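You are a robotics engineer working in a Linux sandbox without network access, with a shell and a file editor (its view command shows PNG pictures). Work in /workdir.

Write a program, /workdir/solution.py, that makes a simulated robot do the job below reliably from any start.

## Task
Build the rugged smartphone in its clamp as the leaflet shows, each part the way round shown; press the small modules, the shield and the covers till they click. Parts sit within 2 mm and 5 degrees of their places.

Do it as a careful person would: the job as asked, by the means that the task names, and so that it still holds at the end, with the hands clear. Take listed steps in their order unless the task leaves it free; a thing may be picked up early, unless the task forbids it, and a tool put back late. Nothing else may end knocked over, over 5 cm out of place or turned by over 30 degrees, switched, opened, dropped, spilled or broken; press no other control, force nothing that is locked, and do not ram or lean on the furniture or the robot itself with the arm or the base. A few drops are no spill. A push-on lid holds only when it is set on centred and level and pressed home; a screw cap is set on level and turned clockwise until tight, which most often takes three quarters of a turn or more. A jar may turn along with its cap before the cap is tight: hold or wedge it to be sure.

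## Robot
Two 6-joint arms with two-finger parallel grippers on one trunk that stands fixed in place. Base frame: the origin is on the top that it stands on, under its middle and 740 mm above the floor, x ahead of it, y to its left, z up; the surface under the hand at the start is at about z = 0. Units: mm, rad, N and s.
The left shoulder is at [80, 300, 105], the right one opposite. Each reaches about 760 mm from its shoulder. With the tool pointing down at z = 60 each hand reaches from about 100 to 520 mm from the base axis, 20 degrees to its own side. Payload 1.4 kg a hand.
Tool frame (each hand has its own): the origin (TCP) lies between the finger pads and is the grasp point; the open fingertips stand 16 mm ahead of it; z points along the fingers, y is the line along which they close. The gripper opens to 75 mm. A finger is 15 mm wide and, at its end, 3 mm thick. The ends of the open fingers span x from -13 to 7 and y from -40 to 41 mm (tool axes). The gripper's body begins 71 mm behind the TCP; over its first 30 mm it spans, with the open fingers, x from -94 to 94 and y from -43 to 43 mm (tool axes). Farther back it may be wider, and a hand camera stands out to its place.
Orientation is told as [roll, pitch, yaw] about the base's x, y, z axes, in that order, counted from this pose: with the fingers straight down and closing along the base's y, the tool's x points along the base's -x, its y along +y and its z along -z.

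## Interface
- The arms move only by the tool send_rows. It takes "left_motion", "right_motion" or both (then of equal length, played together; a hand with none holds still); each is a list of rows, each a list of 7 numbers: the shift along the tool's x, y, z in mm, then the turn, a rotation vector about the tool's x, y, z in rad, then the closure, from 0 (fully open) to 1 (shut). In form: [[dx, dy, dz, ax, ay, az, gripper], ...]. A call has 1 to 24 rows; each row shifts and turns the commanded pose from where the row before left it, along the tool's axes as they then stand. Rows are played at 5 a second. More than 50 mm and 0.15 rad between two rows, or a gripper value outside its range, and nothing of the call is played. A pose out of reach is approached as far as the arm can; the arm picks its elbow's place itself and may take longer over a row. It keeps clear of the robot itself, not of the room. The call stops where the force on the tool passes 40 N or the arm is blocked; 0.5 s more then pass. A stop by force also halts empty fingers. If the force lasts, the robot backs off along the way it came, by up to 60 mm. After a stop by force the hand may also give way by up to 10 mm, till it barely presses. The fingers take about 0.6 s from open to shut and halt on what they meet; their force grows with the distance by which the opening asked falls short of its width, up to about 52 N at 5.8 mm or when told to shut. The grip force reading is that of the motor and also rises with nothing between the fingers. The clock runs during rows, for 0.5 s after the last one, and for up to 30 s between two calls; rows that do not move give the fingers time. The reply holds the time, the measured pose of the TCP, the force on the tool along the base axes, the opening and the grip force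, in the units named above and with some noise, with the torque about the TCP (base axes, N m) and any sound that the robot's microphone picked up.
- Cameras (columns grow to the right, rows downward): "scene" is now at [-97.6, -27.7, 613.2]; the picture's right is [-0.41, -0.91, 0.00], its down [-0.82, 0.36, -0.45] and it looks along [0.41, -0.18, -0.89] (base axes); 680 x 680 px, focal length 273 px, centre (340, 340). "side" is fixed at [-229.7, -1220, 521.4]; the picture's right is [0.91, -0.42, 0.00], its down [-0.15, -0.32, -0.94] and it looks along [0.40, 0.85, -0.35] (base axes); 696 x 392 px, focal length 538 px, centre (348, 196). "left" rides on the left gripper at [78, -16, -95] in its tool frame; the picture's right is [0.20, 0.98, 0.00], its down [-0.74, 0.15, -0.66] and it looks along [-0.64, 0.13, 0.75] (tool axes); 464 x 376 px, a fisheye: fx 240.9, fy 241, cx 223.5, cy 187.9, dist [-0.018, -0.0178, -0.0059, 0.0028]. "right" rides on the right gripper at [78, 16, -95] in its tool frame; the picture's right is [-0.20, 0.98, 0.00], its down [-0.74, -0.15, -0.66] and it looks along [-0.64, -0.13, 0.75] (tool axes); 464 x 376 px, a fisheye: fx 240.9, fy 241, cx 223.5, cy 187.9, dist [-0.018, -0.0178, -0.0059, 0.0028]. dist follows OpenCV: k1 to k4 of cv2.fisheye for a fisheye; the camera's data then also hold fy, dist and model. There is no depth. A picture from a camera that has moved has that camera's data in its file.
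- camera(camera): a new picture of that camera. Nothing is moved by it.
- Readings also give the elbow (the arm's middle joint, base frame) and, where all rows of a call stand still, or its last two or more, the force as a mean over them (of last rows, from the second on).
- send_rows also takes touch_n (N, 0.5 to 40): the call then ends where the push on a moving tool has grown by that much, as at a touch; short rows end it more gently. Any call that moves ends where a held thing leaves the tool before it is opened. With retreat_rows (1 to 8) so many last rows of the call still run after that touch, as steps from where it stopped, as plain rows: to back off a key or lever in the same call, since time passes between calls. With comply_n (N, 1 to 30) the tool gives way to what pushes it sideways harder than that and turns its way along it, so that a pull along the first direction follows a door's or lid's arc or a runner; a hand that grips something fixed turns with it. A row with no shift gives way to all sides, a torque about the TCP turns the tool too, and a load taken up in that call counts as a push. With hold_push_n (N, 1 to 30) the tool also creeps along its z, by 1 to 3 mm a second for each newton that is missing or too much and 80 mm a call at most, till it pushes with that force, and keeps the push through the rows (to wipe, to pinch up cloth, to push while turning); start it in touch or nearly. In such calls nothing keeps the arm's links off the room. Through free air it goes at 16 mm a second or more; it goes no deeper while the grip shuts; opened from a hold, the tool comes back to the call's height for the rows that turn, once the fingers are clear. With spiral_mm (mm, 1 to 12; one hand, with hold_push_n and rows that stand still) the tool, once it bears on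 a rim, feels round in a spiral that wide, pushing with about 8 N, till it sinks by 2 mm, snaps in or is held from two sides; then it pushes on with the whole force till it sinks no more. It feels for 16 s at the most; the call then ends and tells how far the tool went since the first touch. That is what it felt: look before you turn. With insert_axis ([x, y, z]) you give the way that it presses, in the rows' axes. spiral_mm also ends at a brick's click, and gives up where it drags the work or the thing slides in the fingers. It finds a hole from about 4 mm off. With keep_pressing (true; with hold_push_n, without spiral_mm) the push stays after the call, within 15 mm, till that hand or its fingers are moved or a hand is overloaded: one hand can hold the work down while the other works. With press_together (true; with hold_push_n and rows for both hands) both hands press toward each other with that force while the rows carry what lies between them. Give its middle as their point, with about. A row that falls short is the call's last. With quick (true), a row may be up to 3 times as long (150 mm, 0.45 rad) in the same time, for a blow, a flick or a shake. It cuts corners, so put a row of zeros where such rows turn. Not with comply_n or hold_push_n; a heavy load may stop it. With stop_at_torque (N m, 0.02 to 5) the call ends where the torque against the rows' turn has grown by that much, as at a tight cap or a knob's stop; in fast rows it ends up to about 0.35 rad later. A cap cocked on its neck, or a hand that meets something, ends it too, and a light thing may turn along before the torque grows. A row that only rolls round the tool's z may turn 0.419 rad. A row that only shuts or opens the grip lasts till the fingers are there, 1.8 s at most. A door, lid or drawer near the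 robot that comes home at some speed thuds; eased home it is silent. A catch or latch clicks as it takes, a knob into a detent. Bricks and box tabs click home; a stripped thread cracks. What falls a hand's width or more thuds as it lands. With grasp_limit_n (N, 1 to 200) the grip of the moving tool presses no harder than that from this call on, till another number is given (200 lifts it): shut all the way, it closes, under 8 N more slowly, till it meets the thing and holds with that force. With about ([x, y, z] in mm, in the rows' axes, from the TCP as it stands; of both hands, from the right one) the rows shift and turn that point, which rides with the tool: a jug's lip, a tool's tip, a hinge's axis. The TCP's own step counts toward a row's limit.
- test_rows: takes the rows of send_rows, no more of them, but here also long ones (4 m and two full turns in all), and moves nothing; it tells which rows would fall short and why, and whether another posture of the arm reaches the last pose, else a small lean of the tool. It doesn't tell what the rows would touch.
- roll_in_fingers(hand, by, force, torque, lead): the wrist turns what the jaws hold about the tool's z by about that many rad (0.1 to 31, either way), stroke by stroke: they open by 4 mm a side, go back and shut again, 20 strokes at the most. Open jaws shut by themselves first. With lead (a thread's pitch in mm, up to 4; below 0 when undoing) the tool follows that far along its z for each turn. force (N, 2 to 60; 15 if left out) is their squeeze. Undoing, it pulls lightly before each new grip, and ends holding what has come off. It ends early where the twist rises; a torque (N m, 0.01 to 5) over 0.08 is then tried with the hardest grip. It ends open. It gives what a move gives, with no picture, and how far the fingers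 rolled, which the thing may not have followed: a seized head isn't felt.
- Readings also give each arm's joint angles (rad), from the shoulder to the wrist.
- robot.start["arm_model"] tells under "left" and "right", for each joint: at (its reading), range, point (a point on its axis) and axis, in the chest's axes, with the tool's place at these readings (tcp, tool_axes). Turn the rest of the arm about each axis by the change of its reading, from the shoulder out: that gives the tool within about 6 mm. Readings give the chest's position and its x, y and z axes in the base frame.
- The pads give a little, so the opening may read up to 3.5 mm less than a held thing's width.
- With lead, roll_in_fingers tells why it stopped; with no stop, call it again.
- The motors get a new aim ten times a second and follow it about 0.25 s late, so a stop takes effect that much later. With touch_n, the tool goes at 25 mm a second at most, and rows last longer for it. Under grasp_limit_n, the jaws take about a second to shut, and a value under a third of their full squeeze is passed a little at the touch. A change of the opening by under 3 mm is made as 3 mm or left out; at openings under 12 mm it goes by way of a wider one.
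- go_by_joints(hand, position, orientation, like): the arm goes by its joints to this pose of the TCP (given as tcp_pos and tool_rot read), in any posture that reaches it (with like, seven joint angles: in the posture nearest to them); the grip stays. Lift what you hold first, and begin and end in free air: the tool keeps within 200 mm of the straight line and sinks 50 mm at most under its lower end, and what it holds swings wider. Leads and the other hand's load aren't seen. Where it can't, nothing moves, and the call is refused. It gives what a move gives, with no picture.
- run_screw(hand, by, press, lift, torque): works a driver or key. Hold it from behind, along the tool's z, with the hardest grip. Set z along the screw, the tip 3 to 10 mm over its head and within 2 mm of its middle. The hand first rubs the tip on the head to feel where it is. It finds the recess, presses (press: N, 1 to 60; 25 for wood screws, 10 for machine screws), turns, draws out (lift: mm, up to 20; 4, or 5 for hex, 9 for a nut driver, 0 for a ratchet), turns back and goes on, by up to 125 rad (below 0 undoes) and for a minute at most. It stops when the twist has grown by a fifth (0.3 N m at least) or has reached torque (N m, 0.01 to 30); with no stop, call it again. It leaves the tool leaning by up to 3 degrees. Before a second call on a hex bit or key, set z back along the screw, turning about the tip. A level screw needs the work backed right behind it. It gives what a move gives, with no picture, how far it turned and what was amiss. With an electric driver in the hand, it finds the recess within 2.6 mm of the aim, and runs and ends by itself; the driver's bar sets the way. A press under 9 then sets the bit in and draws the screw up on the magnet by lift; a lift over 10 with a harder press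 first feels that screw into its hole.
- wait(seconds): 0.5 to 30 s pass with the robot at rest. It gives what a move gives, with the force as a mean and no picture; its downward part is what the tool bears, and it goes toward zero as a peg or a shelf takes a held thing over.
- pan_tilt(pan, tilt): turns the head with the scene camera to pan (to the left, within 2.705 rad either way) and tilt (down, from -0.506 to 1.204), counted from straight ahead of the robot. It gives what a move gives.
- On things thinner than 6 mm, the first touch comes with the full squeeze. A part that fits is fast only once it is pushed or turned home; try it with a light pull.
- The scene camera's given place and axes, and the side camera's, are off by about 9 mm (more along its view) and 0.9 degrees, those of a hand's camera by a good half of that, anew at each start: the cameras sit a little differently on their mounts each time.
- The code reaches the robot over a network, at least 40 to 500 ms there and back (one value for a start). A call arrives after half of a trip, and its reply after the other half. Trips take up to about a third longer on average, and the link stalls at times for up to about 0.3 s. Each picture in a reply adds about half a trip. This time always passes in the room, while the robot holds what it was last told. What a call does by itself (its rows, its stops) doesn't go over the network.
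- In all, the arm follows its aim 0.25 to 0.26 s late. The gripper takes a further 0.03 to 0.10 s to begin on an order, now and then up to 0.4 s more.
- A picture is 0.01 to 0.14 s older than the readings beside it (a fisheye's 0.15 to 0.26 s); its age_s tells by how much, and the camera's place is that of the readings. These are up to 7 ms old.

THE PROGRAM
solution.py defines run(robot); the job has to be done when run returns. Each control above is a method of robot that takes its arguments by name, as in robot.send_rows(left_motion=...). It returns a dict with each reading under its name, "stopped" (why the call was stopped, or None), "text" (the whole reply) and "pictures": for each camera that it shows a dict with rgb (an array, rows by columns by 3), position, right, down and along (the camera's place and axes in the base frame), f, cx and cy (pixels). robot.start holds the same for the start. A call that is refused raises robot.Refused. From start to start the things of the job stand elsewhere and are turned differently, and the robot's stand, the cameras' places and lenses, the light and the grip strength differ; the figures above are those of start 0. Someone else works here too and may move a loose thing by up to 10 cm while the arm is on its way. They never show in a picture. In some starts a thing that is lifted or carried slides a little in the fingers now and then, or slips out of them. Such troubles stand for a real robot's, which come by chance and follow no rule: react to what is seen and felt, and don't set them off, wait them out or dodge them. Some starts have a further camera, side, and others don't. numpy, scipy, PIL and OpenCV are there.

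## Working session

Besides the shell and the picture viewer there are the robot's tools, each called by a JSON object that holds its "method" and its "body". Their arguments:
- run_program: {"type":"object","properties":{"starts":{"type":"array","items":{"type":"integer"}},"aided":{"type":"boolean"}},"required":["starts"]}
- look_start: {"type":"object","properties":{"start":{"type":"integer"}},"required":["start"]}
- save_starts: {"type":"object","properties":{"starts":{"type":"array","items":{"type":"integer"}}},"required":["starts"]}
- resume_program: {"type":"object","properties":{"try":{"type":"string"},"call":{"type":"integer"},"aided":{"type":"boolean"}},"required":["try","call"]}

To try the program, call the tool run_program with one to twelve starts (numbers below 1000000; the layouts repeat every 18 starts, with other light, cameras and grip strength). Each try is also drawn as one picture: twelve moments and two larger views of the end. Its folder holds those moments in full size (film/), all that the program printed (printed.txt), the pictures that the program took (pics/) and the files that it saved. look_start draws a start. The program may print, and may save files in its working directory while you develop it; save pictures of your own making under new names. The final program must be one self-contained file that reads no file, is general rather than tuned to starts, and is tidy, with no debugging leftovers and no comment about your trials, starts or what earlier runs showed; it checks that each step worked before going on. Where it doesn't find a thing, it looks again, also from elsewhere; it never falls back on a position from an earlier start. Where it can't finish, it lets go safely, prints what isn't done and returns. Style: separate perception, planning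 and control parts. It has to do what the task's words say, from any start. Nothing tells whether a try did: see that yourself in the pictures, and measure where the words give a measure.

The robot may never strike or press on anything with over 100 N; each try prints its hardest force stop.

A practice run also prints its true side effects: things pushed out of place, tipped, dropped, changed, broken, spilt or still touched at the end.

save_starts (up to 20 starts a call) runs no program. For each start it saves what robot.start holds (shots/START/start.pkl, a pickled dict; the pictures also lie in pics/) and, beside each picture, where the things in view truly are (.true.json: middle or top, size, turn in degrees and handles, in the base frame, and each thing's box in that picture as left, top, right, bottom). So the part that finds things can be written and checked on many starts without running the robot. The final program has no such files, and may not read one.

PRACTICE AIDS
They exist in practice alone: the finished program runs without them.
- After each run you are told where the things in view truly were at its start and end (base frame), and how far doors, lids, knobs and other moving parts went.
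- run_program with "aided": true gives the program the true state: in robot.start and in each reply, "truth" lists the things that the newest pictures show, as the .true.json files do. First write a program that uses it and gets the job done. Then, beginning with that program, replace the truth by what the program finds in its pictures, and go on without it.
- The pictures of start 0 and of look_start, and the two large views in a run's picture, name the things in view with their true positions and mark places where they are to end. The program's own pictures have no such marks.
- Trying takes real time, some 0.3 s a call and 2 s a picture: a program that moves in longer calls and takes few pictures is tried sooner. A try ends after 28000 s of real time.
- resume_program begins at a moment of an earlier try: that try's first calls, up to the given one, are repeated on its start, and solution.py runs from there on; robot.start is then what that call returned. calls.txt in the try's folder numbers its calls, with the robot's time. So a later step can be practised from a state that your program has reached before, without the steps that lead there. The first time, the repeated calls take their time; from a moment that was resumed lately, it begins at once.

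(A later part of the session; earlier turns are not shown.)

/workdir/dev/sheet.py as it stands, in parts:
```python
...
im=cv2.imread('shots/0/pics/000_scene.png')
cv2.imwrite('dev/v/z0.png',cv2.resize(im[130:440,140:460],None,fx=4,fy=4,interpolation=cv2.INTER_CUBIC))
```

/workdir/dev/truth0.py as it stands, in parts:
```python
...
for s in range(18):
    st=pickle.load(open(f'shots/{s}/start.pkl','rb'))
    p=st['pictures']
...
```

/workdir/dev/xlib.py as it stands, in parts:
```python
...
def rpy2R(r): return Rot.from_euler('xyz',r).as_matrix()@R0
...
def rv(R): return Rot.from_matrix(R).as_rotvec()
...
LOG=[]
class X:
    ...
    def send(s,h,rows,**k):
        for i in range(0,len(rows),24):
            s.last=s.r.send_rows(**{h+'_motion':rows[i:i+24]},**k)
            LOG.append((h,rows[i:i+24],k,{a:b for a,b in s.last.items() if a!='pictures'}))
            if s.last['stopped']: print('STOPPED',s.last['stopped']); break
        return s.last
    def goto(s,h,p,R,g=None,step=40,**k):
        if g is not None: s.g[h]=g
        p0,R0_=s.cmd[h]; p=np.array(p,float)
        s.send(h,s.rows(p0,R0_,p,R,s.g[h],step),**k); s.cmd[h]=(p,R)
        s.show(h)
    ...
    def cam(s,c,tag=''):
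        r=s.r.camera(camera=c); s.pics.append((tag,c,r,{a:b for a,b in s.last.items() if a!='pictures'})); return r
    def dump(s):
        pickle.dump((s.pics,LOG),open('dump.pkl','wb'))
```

{"method": "run_program", "body": {"starts": [4], "aided": true}}

```text
start 4: the program ran to its end; ended at 13 s after 16 calls; force stops 0; side effects: none; picture: runs/003_start4/film.png
truly, at the start (base frame, mm): green main board middle [253.0, 162.0, 4.0], turned 46.0 degrees; silver battery middle [376.0, 225.0, 5.0], turned 105.0 degrees; large black camera middle [225.0, 97.0, 4.0], turned -171.0 degrees; gold camera middle [482.0, 27.0, 4.0], turned 28.0 degrees; small teal camera middle [224.0, 316.0, 4.0], turned 154.0 degrees; white earpiece middle [467.0, 163.0, 4.0], turned -58.0 degrees; loudspeaker middle [390.0, -232.0, 4.0], turned 153.0 degrees; blue charging module middle [415.0, -187.0, 4.0], turned -98.0 degrees; yellow card reader middle [502.0, -212.0, 3.0], turned 102.0 degrees; silver buzzer middle [275.0, -25.0, 3.0], turned -161.0 degrees; red headphone jack middle [364.0, 163.0, 4.0], turned 131.0 degrees; black camera cover middle [484.0, -318.0, 7.0], turned -151.0 degrees; grey speaker cover middle [236.0, -320.0, 7.0], turned -54.0 degrees; orange battery door middle [202.0, -198.0, 7.0], turned -25.0 degrees; copper shield middle [339.0, 112.0, 3.0], turned -89.0 degrees; leaflet middle [607.0, 26.0, 133.0], turned -90.0 degrees
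truly, at the end (base frame, mm): green main board middle [253.0, 162.0, 4.0], turned 46.0 degrees; silver battery middle [376.0, 225.0, 5.0], turned 105.0 degrees; large black camera middle [225.0, 97.0, 4.0], turned -171.0 degrees; gold camera middle [482.0, 27.0, 4.0], turned 28.0 degrees; small teal camera middle [224.0, 316.0, 4.0], turned 154.0 degrees; white earpiece middle [467.0, 163.0, 4.0], turned -58.0 degrees; loudspeaker middle [390.0, -232.0, 4.0], turned 153.0 degrees; blue charging module middle [415.0, -187.0, 4.0], turned -98.0 degrees; yellow card reader middle [502.0, -212.0, 3.0], turned 102.0 degrees; silver buzzer middle [275.0, -25.0, 3.0], turned -161.0 degrees; red headphone jack middle [364.0, 163.0, 4.0], turned 131.0 degrees; black camera cover middle [484.0, -318.0, 7.0], turned -151.0 degrees; grey speaker cover middle [236.0, -320.0, 7.0], turned -54.0 degrees; orange battery door middle [202.0, -198.0, 7.0], turned -25.0 degrees; copper shield middle [339.0, 112.0, 3.0], turned -89.0 degrees; leaflet middle [607.0, 26.0, 133.0], turned -90.0 degrees
 [0.4, 0.5, 0.3] gap 75.0 0.0 []
t: 1.1
left_tcp_pos: [396.3, 296.9, 117.0]
left_tool_rot: [-0.003, 0.027, 0.0]
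left_contact_force: [0.0, 0.4, -0.7]
left_mean force: [0.25, 0.07, 0.35]
left_torque: [-0.01, -0.01, 0.02]
left_finger_gap: 75.0
left_grip_force: 0.0
left_joint angles: [0.007, 0.452, 0.0, 1.306, 1.412, 1.567, 0.007]
left_elbow: [195.0, 299.0, 343.1]
right_tcp_pos: [396.6, -297.2, 123.9]
right_tool_rot: [0.002, 0.033, -0.007]
right_contact_force: [0.4, 0.5, 0.3]
right_mean force: [0.31, -0.07, -0.03]
right_torque: [-0.01, -0.01, -0.02]
right_finger_gap: 75.0
right_grip_force: 0.0
right_joint angles: [0.005, 0.459, 0.0, 1.267, 1.447, 1.569, 0.012]
right_elbow: [197.0, -299.1, 342.1]
right joints allow a turn about the tool's z of: [2.094, -2.094]
chest position: [0.0, 0.1, 105.1]
chest axes: [[1.0, 0.0, 0.0], [0.0, 1.0, 0.0], [0.0, 0.0, 1.0]]
head pan, tilt: [-0.077, 1.005]
dict_keys(['stopped', 'text', 't', 'left_tcp_pos', 'left_tool_rot', 'left_contact_force', 'left_mean force', 'left_torque', 'left_finger_gap', 'left_grip_force', 'left_joint angles', 'left_elbow', 'right_tcp_pos', 'right_tool_rot', 'right_contact_force', 'right_mean force', 'right_torque', 'right_finger_gap', 'right_grip_force', 'right_joint angles', 'right_elbow', "right joints allow a turn about the tool's z of", 'chest position', 'chest axes', 'head pan, tilt', 'truth', 'pictures'])
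right t 2.1 cmd [ 396.7 -297.3  123.9] err [-0.1  0.1  0. ] rerr [0.  0.1 0. ] F [-0.5, -0.1, -0.5] gap 75.0 0.0 []
right t 3.2 cmd [ 396.7 -297.3  123.9] err [-0.1  0.1  0. ] rerr [0.  0.1 0. ] F [0.6, 0.8, -0.6] gap 75.0 0.0 []
right t 4.4 cmd [ 380. -200.  150.] err [1.2 0.8 1.3] rerr [0.2 0.2 0.2] F [-5.5, -2.4, -4.0] gap 75.0 0.1 []
right t 5.7 cmd [400. -30. 120.] err [-12.6 -77.9  13.1] rerr [ 0.2 -0.3  0.3] F [-0.3, -0.8, 0.2] gap 75.0 0.1 []
taken
dict_keys(['stopped', 'text', 'taken', 'truth', 'pictures'])
right t 7.0 cmd [400. -30.  70.] err [ -9.2 -75.7  12.9] rerr [ 0.3 -0.4  0.3] F [6.1, 2.6, 1.7] gap 75.0 0.1 []
right t 8.6 cmd [380. -30.  70.] err [  1.2 -79.   12.2] rerr [  0.2 -18.8   0.1] F [6.9, 3.2, 2.0] gap 75.0 0.1 []
right t 9.6 cmd [380.  30.  70.] err [   0.8 -131.6   10.9] rerr [  0.2 -18.7   0.1] F [-1.4, -1.8, -0.3] gap 75.0 0.1 []
right t 11.1 cmd [380. -80.  70.] err [  -2.  -128.8    6.5] rerr [  0.3 -18.3  -0. ] F [5.6, 1.9, 0.2] gap 75.0 0.2 []
right t 13.0 cmd [380. -30. 120.] err [ -16.8 -129.1    6.4] rerr [  0.6 -18.2  -0.2] F [1.8, 0.7, 0.8] gap 75.0 0.0 []
```

```bash
cd /workdir; ls -R runs/003_start4 | head -50; head -5 runs/003_start4/printed.txt; cat runs/003_start4/calls.txt; python3 -c "
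import pickle
p,L=pickle.load(open('runs/003_start4/dump.pkl','rb'))
for l in L[3:]:
    print([x for x in l[3]['text'].split('\n') if not x.startswith(('left','chest','head'))])
"
```

```text
runs/003_start4:
calls.txt
dump.pkl
film
film.png
pics
printed.txt
solution.py

runs/003_start4/film:
00_0s.png
01_0s.png
02_6s.png
03_6s.png
04_6s.png
05_11s.png
06_11s.png
07_13s.png
08_13s.png
09_13s.png
10_13s.png
11_13s.png

runs/003_start4/pics:
000_left.json
000_left.png
000_right.json
000_right.png
000_scene.json
000_scene.png
000_side.json
000_side.png
007_right.json
007_right.png
009_right.json
009_right.png
011_right.json
011_right.png
013_right.json
013_right.png
016_right.json
016_right.png
018_scene.json
018_scene.png
/workdir/runs/003_start4 ['.link', 'solution.py', 'printed.txt', 'pics'] True 2
matmul 0.04372858399999996
right t 1.1 cmd [ 396.7 -297.3  123.9] err [-0.1  0.1  0. ] rerr [0.  0.1 0. ] F [0.4, 0.5, 0.3] gap 75.0 0.0 []
t: 1.1
left_tcp_pos: [396.3, 296.9, 117.0]
1 1.1 s send_rows
2 2.1 s send_rows
3 3.2 s send_rows
4 4.4 s send_rows
5 5.7 s send_rows
6 5.8 s camera
7 7.0 s send_rows
8 7.1 s camera
9 8.6 s send_rows
10 8.7 s camera
11 9.6 s send_rows
12 9.8 s camera
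13 11.1 s send_rows
14 11.3 s camera
15 13.0 s send_rows
16 13.2 s camera
['t: 4.4', 'right_tcp_pos: [381.2, -199.2, 151.3]', 'right_tool_rot: [0.004, 0.003, 0.003]', 'right_contact_force: [-5.5, -2.4, -4.0]', 'right_torque: [0.03, -0.06, 0.03]', 'right_finger_gap: 75.0', 'right_grip_force: 0.1', 'right_joint angles: [0.267, 0.438, 0.0, 1.185, 1.522, 1.566, 0.264]', 'right_elbow: [186.9, -265.0, 344.1]', "right joints allow a turn about the tool's z of: [1.745, -2.443]"]
['t: 5.7', 'right_tcp_pos: [387.4, -107.9, 133.1]', 'right_tool_rot: [0.003, -0.005, 0.005]', 'right_contact_force: [-0.3, -0.8, 0.2]', 'right_torque: [-0.01, -0.01, -0.01]', 'right_finger_gap: 75.0', 'right_grip_force: 0.1', 'right_joint angles: [0.478, 0.604, 0.0, 1.002, 1.529, 1.569, 0.473]', 'right_elbow: [211.1, -221.9, 322.1]', 'right hand out of reach, approached as far as the arm can: row 3 (row 3: joint 4 at its end (1 is at the shoulder); short by 12.0 mm and 0.0 rad)', "right joints allow a turn about the tool's z of: [1.571, -0.175]"]
['t: 7.0', 'right_tcp_pos: [390.8, -105.7, 82.9]', 'right_tool_rot: [0.005, -0.007, 0.005]', 'right_contact_force: [6.1, 2.6, 1.7]', 'right_torque: [-0.01, 0.09, 0.03]', 'right_finger_gap: 75.0', 'right_grip_force: 0.1', 'right_joint angles: [0.478, 0.595, 0.0, 1.216, 1.323, 1.569, 0.473]', 'right_elbow: [209.2, -222.9, 324.0]', "right joints allow a turn about the tool's z of: [1.571, -2.618]"]
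['t: 8.6', 'right_tcp_pos: [381.2, -109.0, 82.2]', 'right_tool_rot: [0.003, 0.172, 0.003]', 'right_contact_force: [6.9, 3.2, 2.0]', 'right_torque: [-0.05, 0.05, -0.03]', 'right_finger_gap: 75.0', 'right_grip_force: 0.1', 'right_joint angles: [0.452, 0.731, 0.0, 1.04, 1.525, 1.492, 0.442]', 'right_elbow: [237.1, -214.1, 301.7]', 'right hand out of reach, approached as far as the arm can: row 3 (row 3: joint 4 at its end (1 is at the shoulder); short by 3.0 mm and 0.087 rad)', "right joints allow a turn about the tool's z of: [1.571, -0.175]"]
['t: 9.6', 'right_tcp_pos: [380.8, -101.6, 80.9]', 'right_tool_rot: [0.003, 0.174, 0.003]', 'right_contact_force: [-1.4, -1.8, -0.3]', 'right_torque: [-0.02, -0.03, 0.04]', 'right_finger_gap: 75.0', 'right_grip_force: 0.1', 'right_joint angles: [0.466, 0.747, 0.0, 1.018, 1.531, 1.489, 0.457]', 'right_elbow: [238.1, -210.1, 299.1]', 'right hand out of reach, approached as far as the arm can: row 1 (row 1: joint 4 at its end (1 is at the shoulder); short by 21.0 mm and 0.0 rad)', "right joints allow a turn about the tool's z of: [1.571, -0.175]"]
['t: 11.1', 'right_tcp_pos: [378.0, -208.8, 76.5]', 'right_tool_rot: [0.005, 0.181, 0.001]', 'right_contact_force: [5.6, 1.9, 0.2]', 'right_torque: [0.0, 0.05, -0.06]', 'right_finger_gap: 75.0', 'right_grip_force: 0.2', 'right_joint angles: [0.227, 0.574, 0.0, 1.323, 1.421, 1.525, 0.222]', 'right_elbow: [219.0, -263.1, 327.1]', "right joints allow a turn about the tool's z of: [1.92, -2.269]"]
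['t: 13.0', 'right_tcp_pos: [363.2, -159.1, 126.4]', 'right_tool_rot: [0.012, -0.318, -0.005]', 'right_contact_force: [1.8, 0.7, 0.8]', 'right_torque: [0.01, 0.03, 0.04]', 'right_finger_gap: 75.0', 'right_grip_force: 0.0', 'right_joint angles: [0.443, 0.117, 0.0, 1.688, 1.044, 1.696, 0.429]', 'right_elbow: [106.1, -278.0, 366.9]', "right joints allow a turn about the tool's z of: [1.571, -2.618]"]
```

View /workdir/runs/003_start4/film.png

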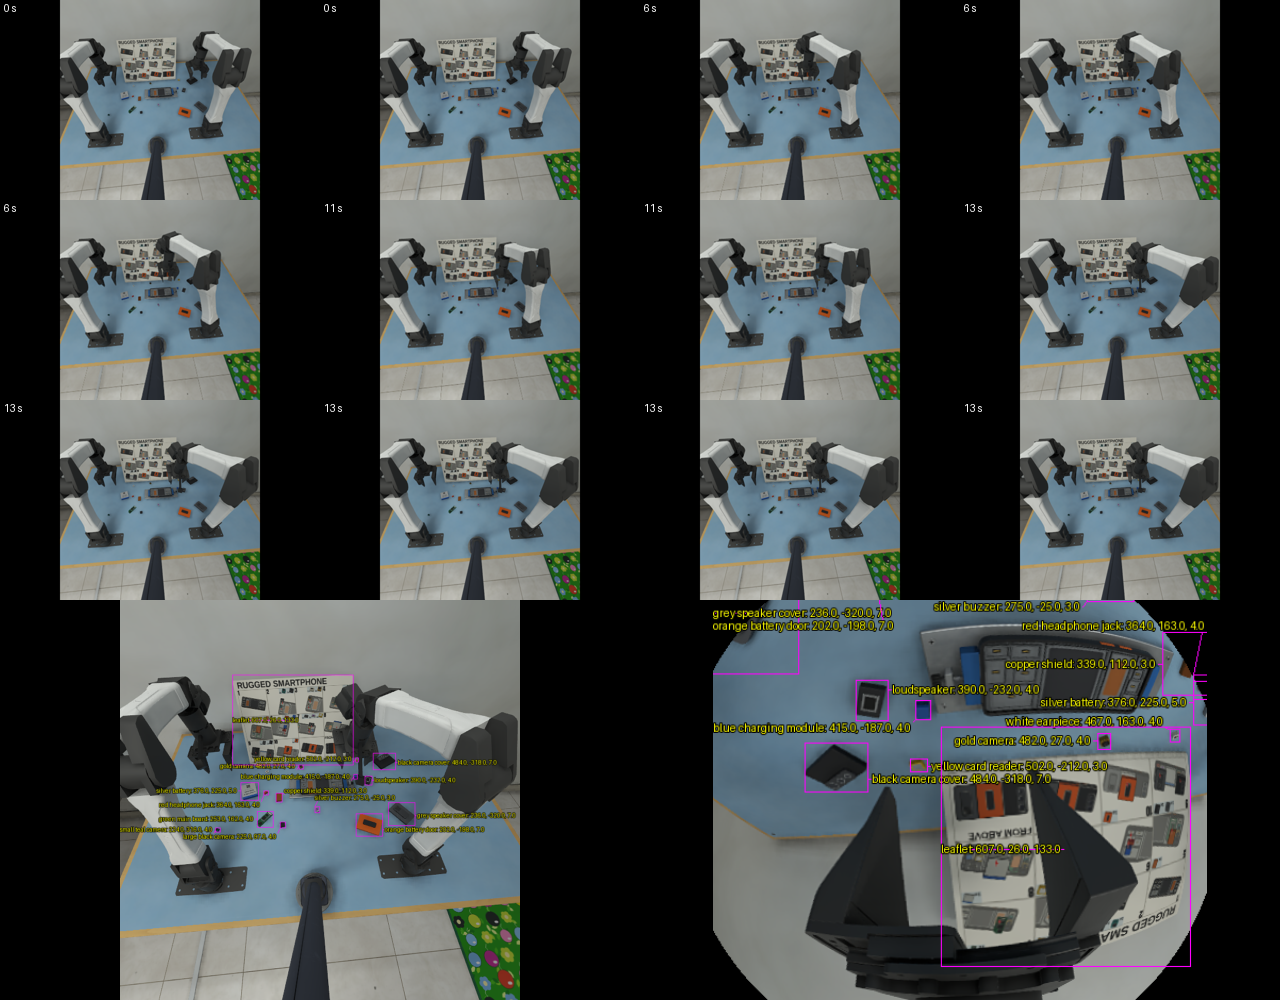

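```bash
cd /workdir; cat > dev/kin.py <<'E'
class Kin:
    def __init__(s,start,h):
        m=start['arm_model'][h]; idx=[0,1,3,4,5,6]
        c=np.array(start['chest position'])
        s.at=np.array(m['at'])[idx]; s.rng=np.array(m['range'])[idx]
        s.pt=np.array(m['point'])[idx]+c; s.ax=np.array(m['axis'])[idx]; s.ax/=np.linalg.norm(s.ax,axis=1)[:,None]
        s.p=np.array(m['tcp'])+c; s.R=Rot.from_matrix(np.array(m['tool_axes']).T).as_matrix()
    def fk(s,q):
        R=np.eye(3);t=np.zeros(3);A=[];P=[]
        for i in range(6):
            A.append(R@s.ax[i]);P.append(R@s.pt[i]+t)
            E=cv2.Rodrigues(s.ax[i]*(q[i]-s.at[i]))[0]
            t=t+R@(s.pt[i]-E@s.pt[i]);R=R@E
        p=R@s.p+t;A=np.array(A);P=np.array(P)
        return p,R@s.R,np.vstack([np.cross(A,p-P).T,A.T]),P
    def ik(s,p,R,q=None):
        if q is None:
            q=s.at.copy(); az=np.arctan2(p[1]-s.pt[0,1],p[0]-s.pt[0,0]); q[0]=az*s.ax[0,2]
            _,Rc,_,_=s.fk(q); w=rv(R@Rc.T); q[5]+=w[2]*np.sign(s.ax[5,2])
        for it in range(40):
            pc,Rc,J,_=s.fk(q); e=np.r_[p-pc,200*cv2.Rodrigues(R@Rc.T)[0].ravel()]
            if np.abs(e).max()<0.01: return q
            J=J.copy();J[3:]*=200
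            d=np.linalg.solve(J.T@J+np.eye(6)*4,J.T@e); q=q+d*min(1,0.4/np.abs(d).max())
        return None
    def margin(s,q): return -9 if q is None else min((q-s.rng[:,0]).min(),(s.rng[:,1]-q).min())
E
cat > dev/t.py <<'E'
exec(open('dev/xlib.py').read()); exec(open('dev/kin.py').read())
st=pickle.load(open('shots/4/start.pkl','rb'))
k=Kin(st,'right')
p,L=pickle.load(open('runs/003_start4/dump.pkl','rb'))
for l in L:
    q=np.array(l[3]['right_joint angles'])[[0,1,3,4,5,6]]
    pp,R,_,_=k.fk(q); print((pp-l[3]['right_tcp_pos']).round(1), np.degrees(rv(R@rpy2R(l[3]['right_tool_rot']).T)).round(2))
for pit in (0,-0.15,-0.3,-0.5):
  print('pitch',pit)
  for z in (10,30,50,70,100,130,160,200):
    ok=[r for r in range(40,760,10) if k.margin(k.ik(np.array([60.+r,-300,z]),rpy2R([0,pit,0])))>0.0]
    print(z,ok[0],ok[-1])
E
python3 dev/t.py
```

```text
[ 0.2 -0.1  0.6] [-0.03 -0.1   0.  ]
[ 0.2 -0.1  0.6] [-0.03 -0.1   0.  ]
[ 0.2 -0.1  0.6] [-0.03 -0.1   0.  ]
[ 0.2 -0.   0. ] [-0.01  0.08 -0.  ]
[0.1 0.6 0.2] [ 0.1  -0.01 -0.  ]
[-0.2  0.   0.4] [ 0.01  0.06 -0.  ]
[-0.1  0.4  0.3] [0.09 0.06 0.06]
[ 0.1 -0.   0.3] [ 0.1   0.03 -0.01]
[0.  0.1 0.3] [0.03 0.06 0.02]
[-0.   0.2 -0.1] [-0.    0.03 -0.08]
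pitch 0
10 40 460
30 40 460
50 40 450
70 40 430
100 40 410
130 70 370
160 130 320Traceback (most recent call last):
  File "/workdir/dev/t.py", line 12, in <module>
    print(z,ok[0],ok[-1])
            ~~^^^
IndexError: list index out of range
```

```bash
cd /workdir; cat > dev/t.py <<'E'
exec(open('dev/xlib.py').read()); exec(open('dev/kin.py').read())
st=pickle.load(open('shots/4/start.pkl','rb'))
k=Kin(st,'right')
for pit in (0,-0.1,-0.2,-0.3,-0.5,-0.7):
  out=[]
  for z in (10,30,50,70,100,130,160,200):
    ok=[r for r in range(40,760,10) if k.margin(k.ik(np.array([60.+r,-300,z]),rpy2R([0,pit,0])))>0.0]
    out.append((z,ok[0],ok[-1]) if ok else None)
  print(pit,out)
# phone centre from scene picture (orange pad + blue jaws, rough)
for s in range(18):
    st=pickle.load(open(f'shots/{s}/start.pkl','rb')); c=st['pictures']['scene']
    xs,ys=np.meshgrid(np.arange(650,50,-1.),np.arange(400,-400,-1.),indexing='ij')
    P=np.stack([xs,ys,xs*0+15],-1)-c['position']
    u=c['cx']+c['f']*(P@c['right'])/(P@c['along']); v=c['cy']+c['f']*(P@c['down'])/(P@c['along'])
    im=cv2.remap(c['rgb'][...,::-1],u.astype('f'),v.astype('f'),cv2.INTER_CUBIC)[100:500,150:650].copy()
    for x in range(200,550,100): cv2.line(im,(0,550-x),(500,550-x),(0,255,255),1)
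    for y in range(-200,250,100): cv2.line(im,(250-y,0),(250-y,400),(0,255,255),1)
    for yy in (300,-300): cv2.circle(im,(250-yy,550-60),450,(0,0,255),1)
    cv2.putText(im,str(s),(5,25),0,0.8,(0,255,255),2)
    LOG.append(cv2.resize(im,None,fx=0.6,fy=0.6,interpolation=cv2.INTER_AREA))
LOG+= [LOG[0]*0]*2
cv2.imwrite('dev/v/z0.png',np.vstack([np.hstack(LOG[i*5:i*5+5]) for i in range(4)]))
E
python3 dev/t.py
```

```text
0 [(10, 40, 460), (30, 40, 460), (50, 40, 450), (70, 40, 430), (100, 40, 410), (130, 70, 370), (160, 130, 320), None]
-0.1 [(10, 40, 490), (30, 40, 480), (50, 40, 470), (70, 40, 460), (100, 40, 440), (130, 70, 420), (160, 100, 380), (200, 220, 260)]
-0.2 [(10, 40, 510), (30, 40, 510), (50, 40, 500), (70, 40, 490), (100, 40, 480), (130, 60, 450), (160, 90, 420), (200, 150, 360)]
-0.3 [(10, 40, 540), (30, 40, 530), (50, 40, 530), (70, 40, 520), (100, 40, 500), (130, 50, 490), (160, 80, 460), (200, 120, 420)]
-0.5 [(10, 60, 590), (30, 40, 580), (50, 40, 580), (70, 40, 570), (100, 40, 560), (130, 50, 540), (160, 60, 520), (200, 90, 490)]
-0.7 [(10, 110, 640), (30, 100, 630), (50, 90, 630), (70, 70, 620), (100, 40, 610), (130, 40, 590), (160, 50, 580), (200, 60, 550)]
```

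View /workdir/dev/v/z0.png

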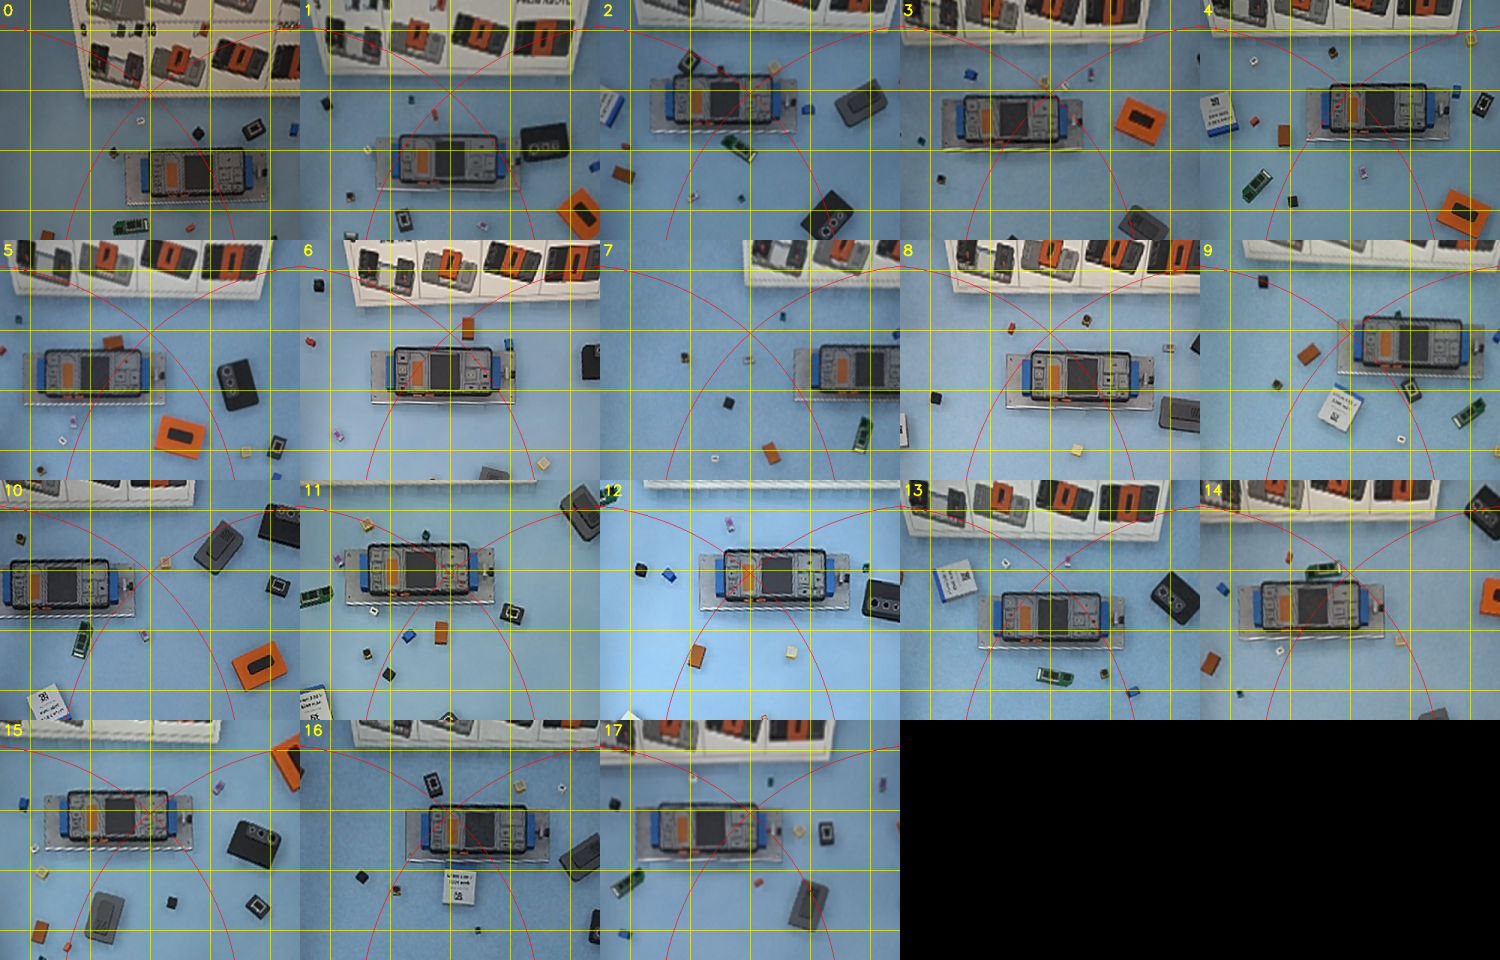

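```bash
cd /workdir; cat > dev/e2.py <<'E'
def campose(h):
    s=1 if h=='right' else -1
    return np.array([78,16.*s,-95]),Rot.from_matrix(np.array([[-0.2*s,0.98,0],[-0.74,-0.15*s,-0.66],[-0.64,-0.13*s,0.75]]).T).as_matrix()
def run(robot):
    x=X(robot)
    for h,sg in (('right',-1),('left',1)):
        k=Kin(robot.start,h); pc,Rc=campose(h)
        def go(p,R,**kw):
            m=k.margin(k.ik(np.array(p,float),R)); print('margin',round(m,2))
            if m<0.02: return False
            x.goto(h,p,R,**kw); return True
        home=x.cmd[h]
        go([330,sg*280,150],rpy2R([0,-0.5,0]))
        for sl,ys in ((50,(150,50)),(145,(50,150)),(240,(150,50))):
            for y in ys:
                R=rpy2R([0,-0.65,0.15*sg*-1*-1]); c=np.array([428+0.59*sl-130,sg*y,0.81*sl+95])
                if go(c-R@pc,R):
                    x.send(h,[[0]*7]); x.cam(h,'leaf')
        go([300,sg*100,160],rpy2R([0,-0.4,0]))
        for p,r in (([300,sg*50,110],[0,0,0]),([320,sg*50,55],[0,0,0]),([290,sg*50,55],[0,0.3,0]),([290,sg*0,55],[0,0.25,0]),([285,sg*20,55],[0,0,-sg*1.57]),([285,sg*0,55],[0,0,-sg*1.57]),([285,sg*-30,55],[0,0,-sg*1.57]),([285,sg*60,55],[0,0,sg*0.9]),([300,sg*50,90],[0,0,0])):
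            if go(p,rpy2R(r)):
                x.send(h,[[0]*7]); x.cam(h,'phone')
        if h=='right':
          for ax in range(3):
            for d in (0.5,-0.5):
                for i in range(10):
                    p,R=x.cmd[h]; p=p.copy(); p[ax]+=d; x.goto(h,p,R)
        go([330,sg*280,120],rpy2R([0,0,0]))
    x.dump()
E
cat dev/xlib.py dev/kin.py dev/e2.py > solution.py
```

```text
(no output)
```

{"method": "run_program", "body": {"starts": [1], "aided": true}}

```text
start 1: the program ran to its end; ended at 120 s after 144 calls; force stops 0; side effects: none; picture: runs/004_start1/film.png
truly, at the start (base frame, mm): green main board middle [128.0, 168.0, 4.0], turned 86.0 degrees; silver battery middle [303.0, 325.0, 5.0], turned 86.0 degrees; large black camera middle [377.0, 208.0, 4.0], turned -62.0 degrees; gold camera middle [219.0, 167.0, 4.0], turned 7.0 degrees; small teal camera middle [385.0, 63.0, 4.0], turned 86.0 degrees; white earpiece middle [298.0, 137.0, 4.0], turned 38.0 degrees; loudspeaker middle [179.0, 75.0, 4.0], turned 15.0 degrees; blue charging module middle [272.0, -253.0, 4.0], turned -155.0 degrees; yellow card reader middle [220.0, -312.0, 3.0], turned -167.0 degrees; silver buzzer middle [170.0, -59.0, 3.0], turned 61.0 degrees; red headphone jack middle [359.0, 23.0, 4.0], turned 16.0 degrees; black camera cover middle [311.0, -165.0, 7.0], turned 8.0 degrees; grey speaker cover middle [324.0, -372.0, 7.0], turned 87.0 degrees; orange battery door middle [187.0, -231.0, 7.0], turned 131.0 degrees; copper shield middle [199.0, 293.0, 3.0], turned 34.0 degrees; leaflet middle [524.0, 0.0, 133.0], turned -90.0 degrees
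truly, at the end (base frame, mm): green main board middle [128.0, 168.0, 4.0], turned 86.0 degrees; silver battery middle [303.0, 325.0, 5.0], turned 86.0 degrees; large black camera middle [377.0, 208.0, 4.0], turned -62.0 degrees; gold camera middle [219.0, 167.0, 4.0], turned 7.0 degrees; small teal camera middle [385.0, 63.0, 4.0], turned 86.0 degrees; white earpiece middle [298.0, 137.0, 4.0], turned 38.0 degrees; loudspeaker middle [179.0, 75.0, 4.0], turned 15.0 degrees; blue charging module middle [272.0, -253.0, 4.0], turned -155.0 degrees; yellow card reader middle [220.0, -312.0, 3.0], turned -167.0 degrees; silver buzzer middle [170.0, -59.0, 3.0], turned 61.0 degrees; red headphone jack middle [359.0, 23.0, 4.0], turned 16.0 degrees; black camera cover middle [311.0, -165.0, 7.0], turned 8.0 degrees; grey speaker cover middle [324.0, -372.0, 7.0], turned 87.0 degrees; orange battery door middle [187.0, -231.0, 7.0], turned 131.0 degrees; copper shield middle [199.0, 293.0, 3.0], turned 34.0 degrees; leaflet middle [524.0, 0.0, 133.0], turned -90.0 degrees
1] F [1.1, 0.3, 1.4] gap 74.9 0.0 []
right t 79.9 cmd [300. -50.  91.] err [-0.7  0.4  1.6] rerr [0.1 0.1 0.1] F [1.0, 0.7, 1.1] gap 74.9 0.1 []
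right t 80.7 cmd [300.  -50.   90.5] err [-1.1 -0.1  0.6] rerr [-0.   0.2  0.1] F [1.3, -0.5, 1.7] gap 74.9 0.1 []
right t 81.5 cmd [300. -50.  90.] err [-1.  -0.3  1.2] rerr [-0.   0.2  0.1] F [0.8, 1.0, 0.9] gap 74.9 0.0 []
margin 0.23
right t 83.2 cmd [ 330. -280.  120.] err [-1.7 -2.1 -0.7] rerr [-0.3  0.3  0. ] F [-1.0, -0.4, -1.6] gap 74.9 0.0 []
margin 0.61
left t 84.8 cmd [330. 280. 150.] err [ 1.6  0.9 -0.1] rerr [-0.2 -0.1  0. ] F [1.5, -1.4, 2.4] gap 74.9 0.2 []
margin 0.94
left t 86.2 cmd [443.4 183.7 107.1] err [-1.6  1.9 -0.7] rerr [-0.   0.2 -0.4] F [-2.3, 1.6, 0.0] gap 74.9 0.0 []
margin 0.8
left t 88.2 cmd [443.4  83.7 107.1] err [ 0.7 -0.8  0.4] rerr [-0.2  0.1 -0.3] F [-2.8, 2.9, -1.7] gap 74.9 0.0 []
margin 0.42
left t 90.2 cmd [499.4  83.7 184. ] err [-0.8  0.   0.1] rerr [ 0.  -0.1  0. ] F [-6.5, 5.3, -4.6] gap 74.9 0.0 []
margin 0.6
left t 92.2 cmd [499.4 183.7 184. ] err [ 1.   0.2 -2.5] rerr [0.1 0.1 0.2] F [3.4, -2.9, 2.4] gap 74.9 0.1 []
margin -9
margin -9
margin 0.38
left t 94.8 cmd [300. 100. 160.] err [ 1.6 -0.9  0.2] rerr [ 0.2 -0.  -0.3] F [2.8, -2.9, 2.4] gap 74.9 0.1 []
margin 0.19
left t 96.1 cmd [300.  50. 110.] err [-1.   0.9  2.4] rerr [-0.2 -0.1 -0.1] F [-3.8, 4.6, -2.5] gap 74.9 0.0 []
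margin 0.37
left t 98.0 cmd [320.  50.  55.] err [-0.4 -0.1  3.3] rerr [-0.1 -0.2  0.1] F [-5.0, 2.7, -0.9] gap 74.9 0.1 []
margin 0.14
left t 100.0 cmd [290.  50.  55.] err [0.6 1.  1.3] rerr [ 0.1 -0.2  0.3] F [-2.9, 1.7, -1.3] gap 74.9 0.1 []
margin 0.12
left t 101.8 cmd [290.   0.  55.] err [ 0.3 -0.1  1.3] rerr [-0.2  0.3  0.2] F [-5.3, 5.5, -1.8] gap 74.9 0.0 []
margin 0.37
left t 106.0 cmd [285.  20.  55.] err [ 0.1 -0.1 -1.8] rerr [-0.   0.2  0.5] F [3.1, -3.6, 0.6] gap 74.9 0.1 []
margin 0.34
left t 107.6 cmd [285.   0.  55.] err [0.1 0.5 0.6] rerr [-0.5 -0.1  0.2] F [-2.3, 2.7, -0.5] gap 74.9 0.0 []
margin 0.27
left t 109.2 cmd [285. -30.  55.] err [-0.4  0.4 -0.1] rerr [-0.3  0.1  0.2] F [-3.5, 7.2, -2.3] gap 74.9 0.0 []
margin 0.47
left t 114.8 cmd [285.  60.  55.] err [-0.3  0.6 -0.1] rerr [-0.   0.   0.1] F [3.4, -3.5, 1.6] gap 74.9 0.1 []
margin 0.27
left t 117.8 cmd [300.  50.  90.] err [0.1 0.2 0.1] rerr [ 0.  -0.1  0.2] F [-0.6, 1.0, -0.2] gap 74.9 0.1 []
margin 0.23
left t 120.5 cmd [330. 280. 120.] err [-1.9  1.9 -2.1] rerr [0.2 0.3 0.1] F [0.2, 0.0, -2.0] gap 74.9 0.2 []
```

```bash
cd /workdir; grep -v margin runs/004_start1/printed.txt | sed -n '18,80p' | cut -c1-110 | awk 'NR%2==0'; python3 -c "
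import pickle,cv2,numpy as np
p,L=pickle.load(open('runs/004_start1/dump.pkl','rb'))
A=[r['pictures'][c]['rgb'][::-1,::-1,::-1] for t,c,r,_ in p if t=='leaf']
print(len(A))
cv2.imwrite('dev/v/z0.png',np.vstack([np.hstack([cv2.resize(a[150:],None,fx=1.5,fy=1.5,interpolation=cv2.INTER_CUBIC) for a in A[i*2:i*2+2]]) for i in range(4)]))
A=[r['pictures'][c]['rgb'][::-1,::-1,::-1] for t,c,r,_ in p if t=='phone']
cv2.imwrite('dev/v/z1.png',np.vstack([np.hstack(A[i*3:i*3+3]) for i in range(3)]))
"
```

```text
right t 38.5 cmd [302. -50.  90.] err [-0.3 -0.5  1. ] rerr [ 0.2 -0.  -0.1] F [-1.5, -1.4, -1.0] gap 74.9 0.1
right t 40.0 cmd [303. -50.  90.] err [-0.8 -0.6  0.7] rerr [ 0.2 -0.  -0.1] F [-1.4, -1.3, -0.1] gap 74.9 0.1
right t 41.6 cmd [304. -50.  90.] err [-0.9  0.3  0.8] rerr [ 0.2 -0.  -0.1] F [-4.7, -4.6, -2.9] gap 74.9 0.1
right t 43.1 cmd [305. -50.  90.] err [-1.9  0.1  0.9] rerr [ 0.2 -0.  -0.1] F [-1.3, -0.5, -0.6] gap 74.9 0.0
right t 44.6 cmd [304. -50.  90.] err [-0.9  0.1  0.9] rerr [ 0.2 -0.  -0.1] F [-1.0, -1.0, 0.3] gap 74.9 0.0 
right t 46.1 cmd [303. -50.  90.] err [-0.2  0.3  0.9] rerr [0.2 0.  0. ] F [0.9, -0.3, -0.1] gap 74.9 0.0 []
right t 47.7 cmd [302. -50.  90.] err [-0.8 -0.2 -0.3] rerr [-0.   0.2  0.1] F [1.3, 1.0, 0.1] gap 74.9 0.0 []
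right t 49.2 cmd [301. -50.  90.] err [ 0.3 -0.3 -0.4] rerr [-0.   0.2  0.1] F [1.4, 0.0, 0.1] gap 74.9 0.1 []
right t 50.7 cmd [300. -50.  90.] err [-0.3 -1.6 -0.6] rerr [-0.   0.3  0.1] F [1.1, 1.3, 0.1] gap 74.9 0.1 []
right t 52.2 cmd [300. -49.  90.] err [-0.6 -2.6 -0.5] rerr [-0.1  0.3  0.1] F [0.5, -0.4, -0.7] gap 74.9 0.0 
right t 53.8 cmd [300. -48.  90.] err [-0.1 -2.1  0.5] rerr [0.1 0.1 0.1] F [-1.0, -0.9, -0.8] gap 74.9 0.0 []
right t 55.3 cmd [300. -47.  90.] err [ 0.1 -2.1  1.3] rerr [0.2 0.  0.1] F [-1.0, -1.1, -0.4] gap 74.9 0.2 []
right t 56.8 cmd [300. -46.  90.] err [-0.6 -1.7  1.7] rerr [0.2 0.  0.2] F [-1.2, -1.3, -0.7] gap 74.9 0.2 []
right t 58.3 cmd [300. -45.  90.] err [ 0.2 -0.6  1.2] rerr [0.2 0.  0.1] F [-2.8, -3.2, -1.0] gap 74.9 0.1 []
right t 59.9 cmd [300. -46.  90.] err [ 0.7 -0.4  1. ] rerr [0.2 0.  0. ] F [-0.4, 1.0, -0.3] gap 74.9 0.1 []
right t 61.4 cmd [300. -47.  90.] err [-0.2 -0.1  0.1] rerr [ 0.1  0.2 -0.1] F [0.8, 0.4, 0.2] gap 74.9 0.0 []
right t 62.9 cmd [300. -48.  90.] err [-0.3  0.1 -0.7] rerr [ 0.   0.2 -0.1] F [0.8, 1.8, -0.1] gap 74.9 0.1 [
right t 64.7 cmd [300. -49.  90.] err [-0.7  0.4 -0.8] rerr [-0.1  0.3  0. ] F [1.1, 1.4, 0.7] gap 74.9 0.0 []
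right t 66.2 cmd [300. -50.  90.] err [-1.   0.4 -1.1] rerr [-0.1  0.3  0. ] F [0.3, 1.5, 0.9] gap 74.9 0.0 []
right t 67.8 cmd [300. -50.  91.] err [-1.   0.5 -1. ] rerr [0.  0.2 0. ] F [0.2, 1.3, 1.2] gap 74.9 0.0 []
right t 69.3 cmd [300. -50.  92.] err [-1.3 -0.2 -1.5] rerr [-0.1  0.3  0.1] F [-0.5, 0.3, -1.0] gap 74.9 0.0 
right t 70.8 cmd [300. -50.  93.] err [-0.8 -0.3 -1.3] rerr [0.  0.3 0. ] F [-0.8, 0.5, -1.4] gap 74.9 0.0 []
right t 72.3 cmd [300. -50.  94.] err [-0.7 -0.2 -0.8] rerr [0.  0.2 0. ] F [-0.1, 0.0, 0.0] gap 74.9 0.2 []
right t 73.8 cmd [300. -50.  95.] err [-1.1 -0.1 -1.3] rerr [-0.   0.2  0.1] F [-0.7, -0.1, -0.8] gap 74.9 0.1
right t 75.4 cmd [300. -50.  94.] err [-0.6 -0.1 -0.1] rerr [0.  0.2 0. ] F [3.4, 3.1, 1.1] gap 74.9 0.0 []
right t 76.9 cmd [300. -50.  93.] err [-0.4  0.1  0.1] rerr [0.1 0.1 0.1] F [1.1, 0.8, 0.5] gap 74.9 0.1 []
right t 78.4 cmd [300. -50.  92.] err [-0.5  0.2  1.2] rerr [0.1 0.1 0.1] F [1.3, 0.8, -0.3] gap 74.9 0.1 []
right t 79.9 cmd [300. -50.  91.] err [-0.7  0.4  1.6] rerr [0.1 0.1 0.1] F [1.0, 0.7, 1.1] gap 74.9 0.1 []
right t 81.5 cmd [300. -50.  90.] err [-1.  -0.3  1.2] rerr [-0.   0.2  0.1] F [0.8, 1.0, 0.9] gap 74.9 0.0 []
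left t 84.8 cmd [330. 280. 150.] err [ 1.6  0.9 -0.1] rerr [-0.2 -0.1  0. ] F [1.5, -1.4, 2.4] gap 74.9 0.2 []
left t 88.2 cmd [443.4  83.7 107.1] err [ 0.7 -0.8  0.4] rerr [-0.2  0.1 -0.3] F [-2.8, 2.9, -1.7] gap 74.9 0.
8
```

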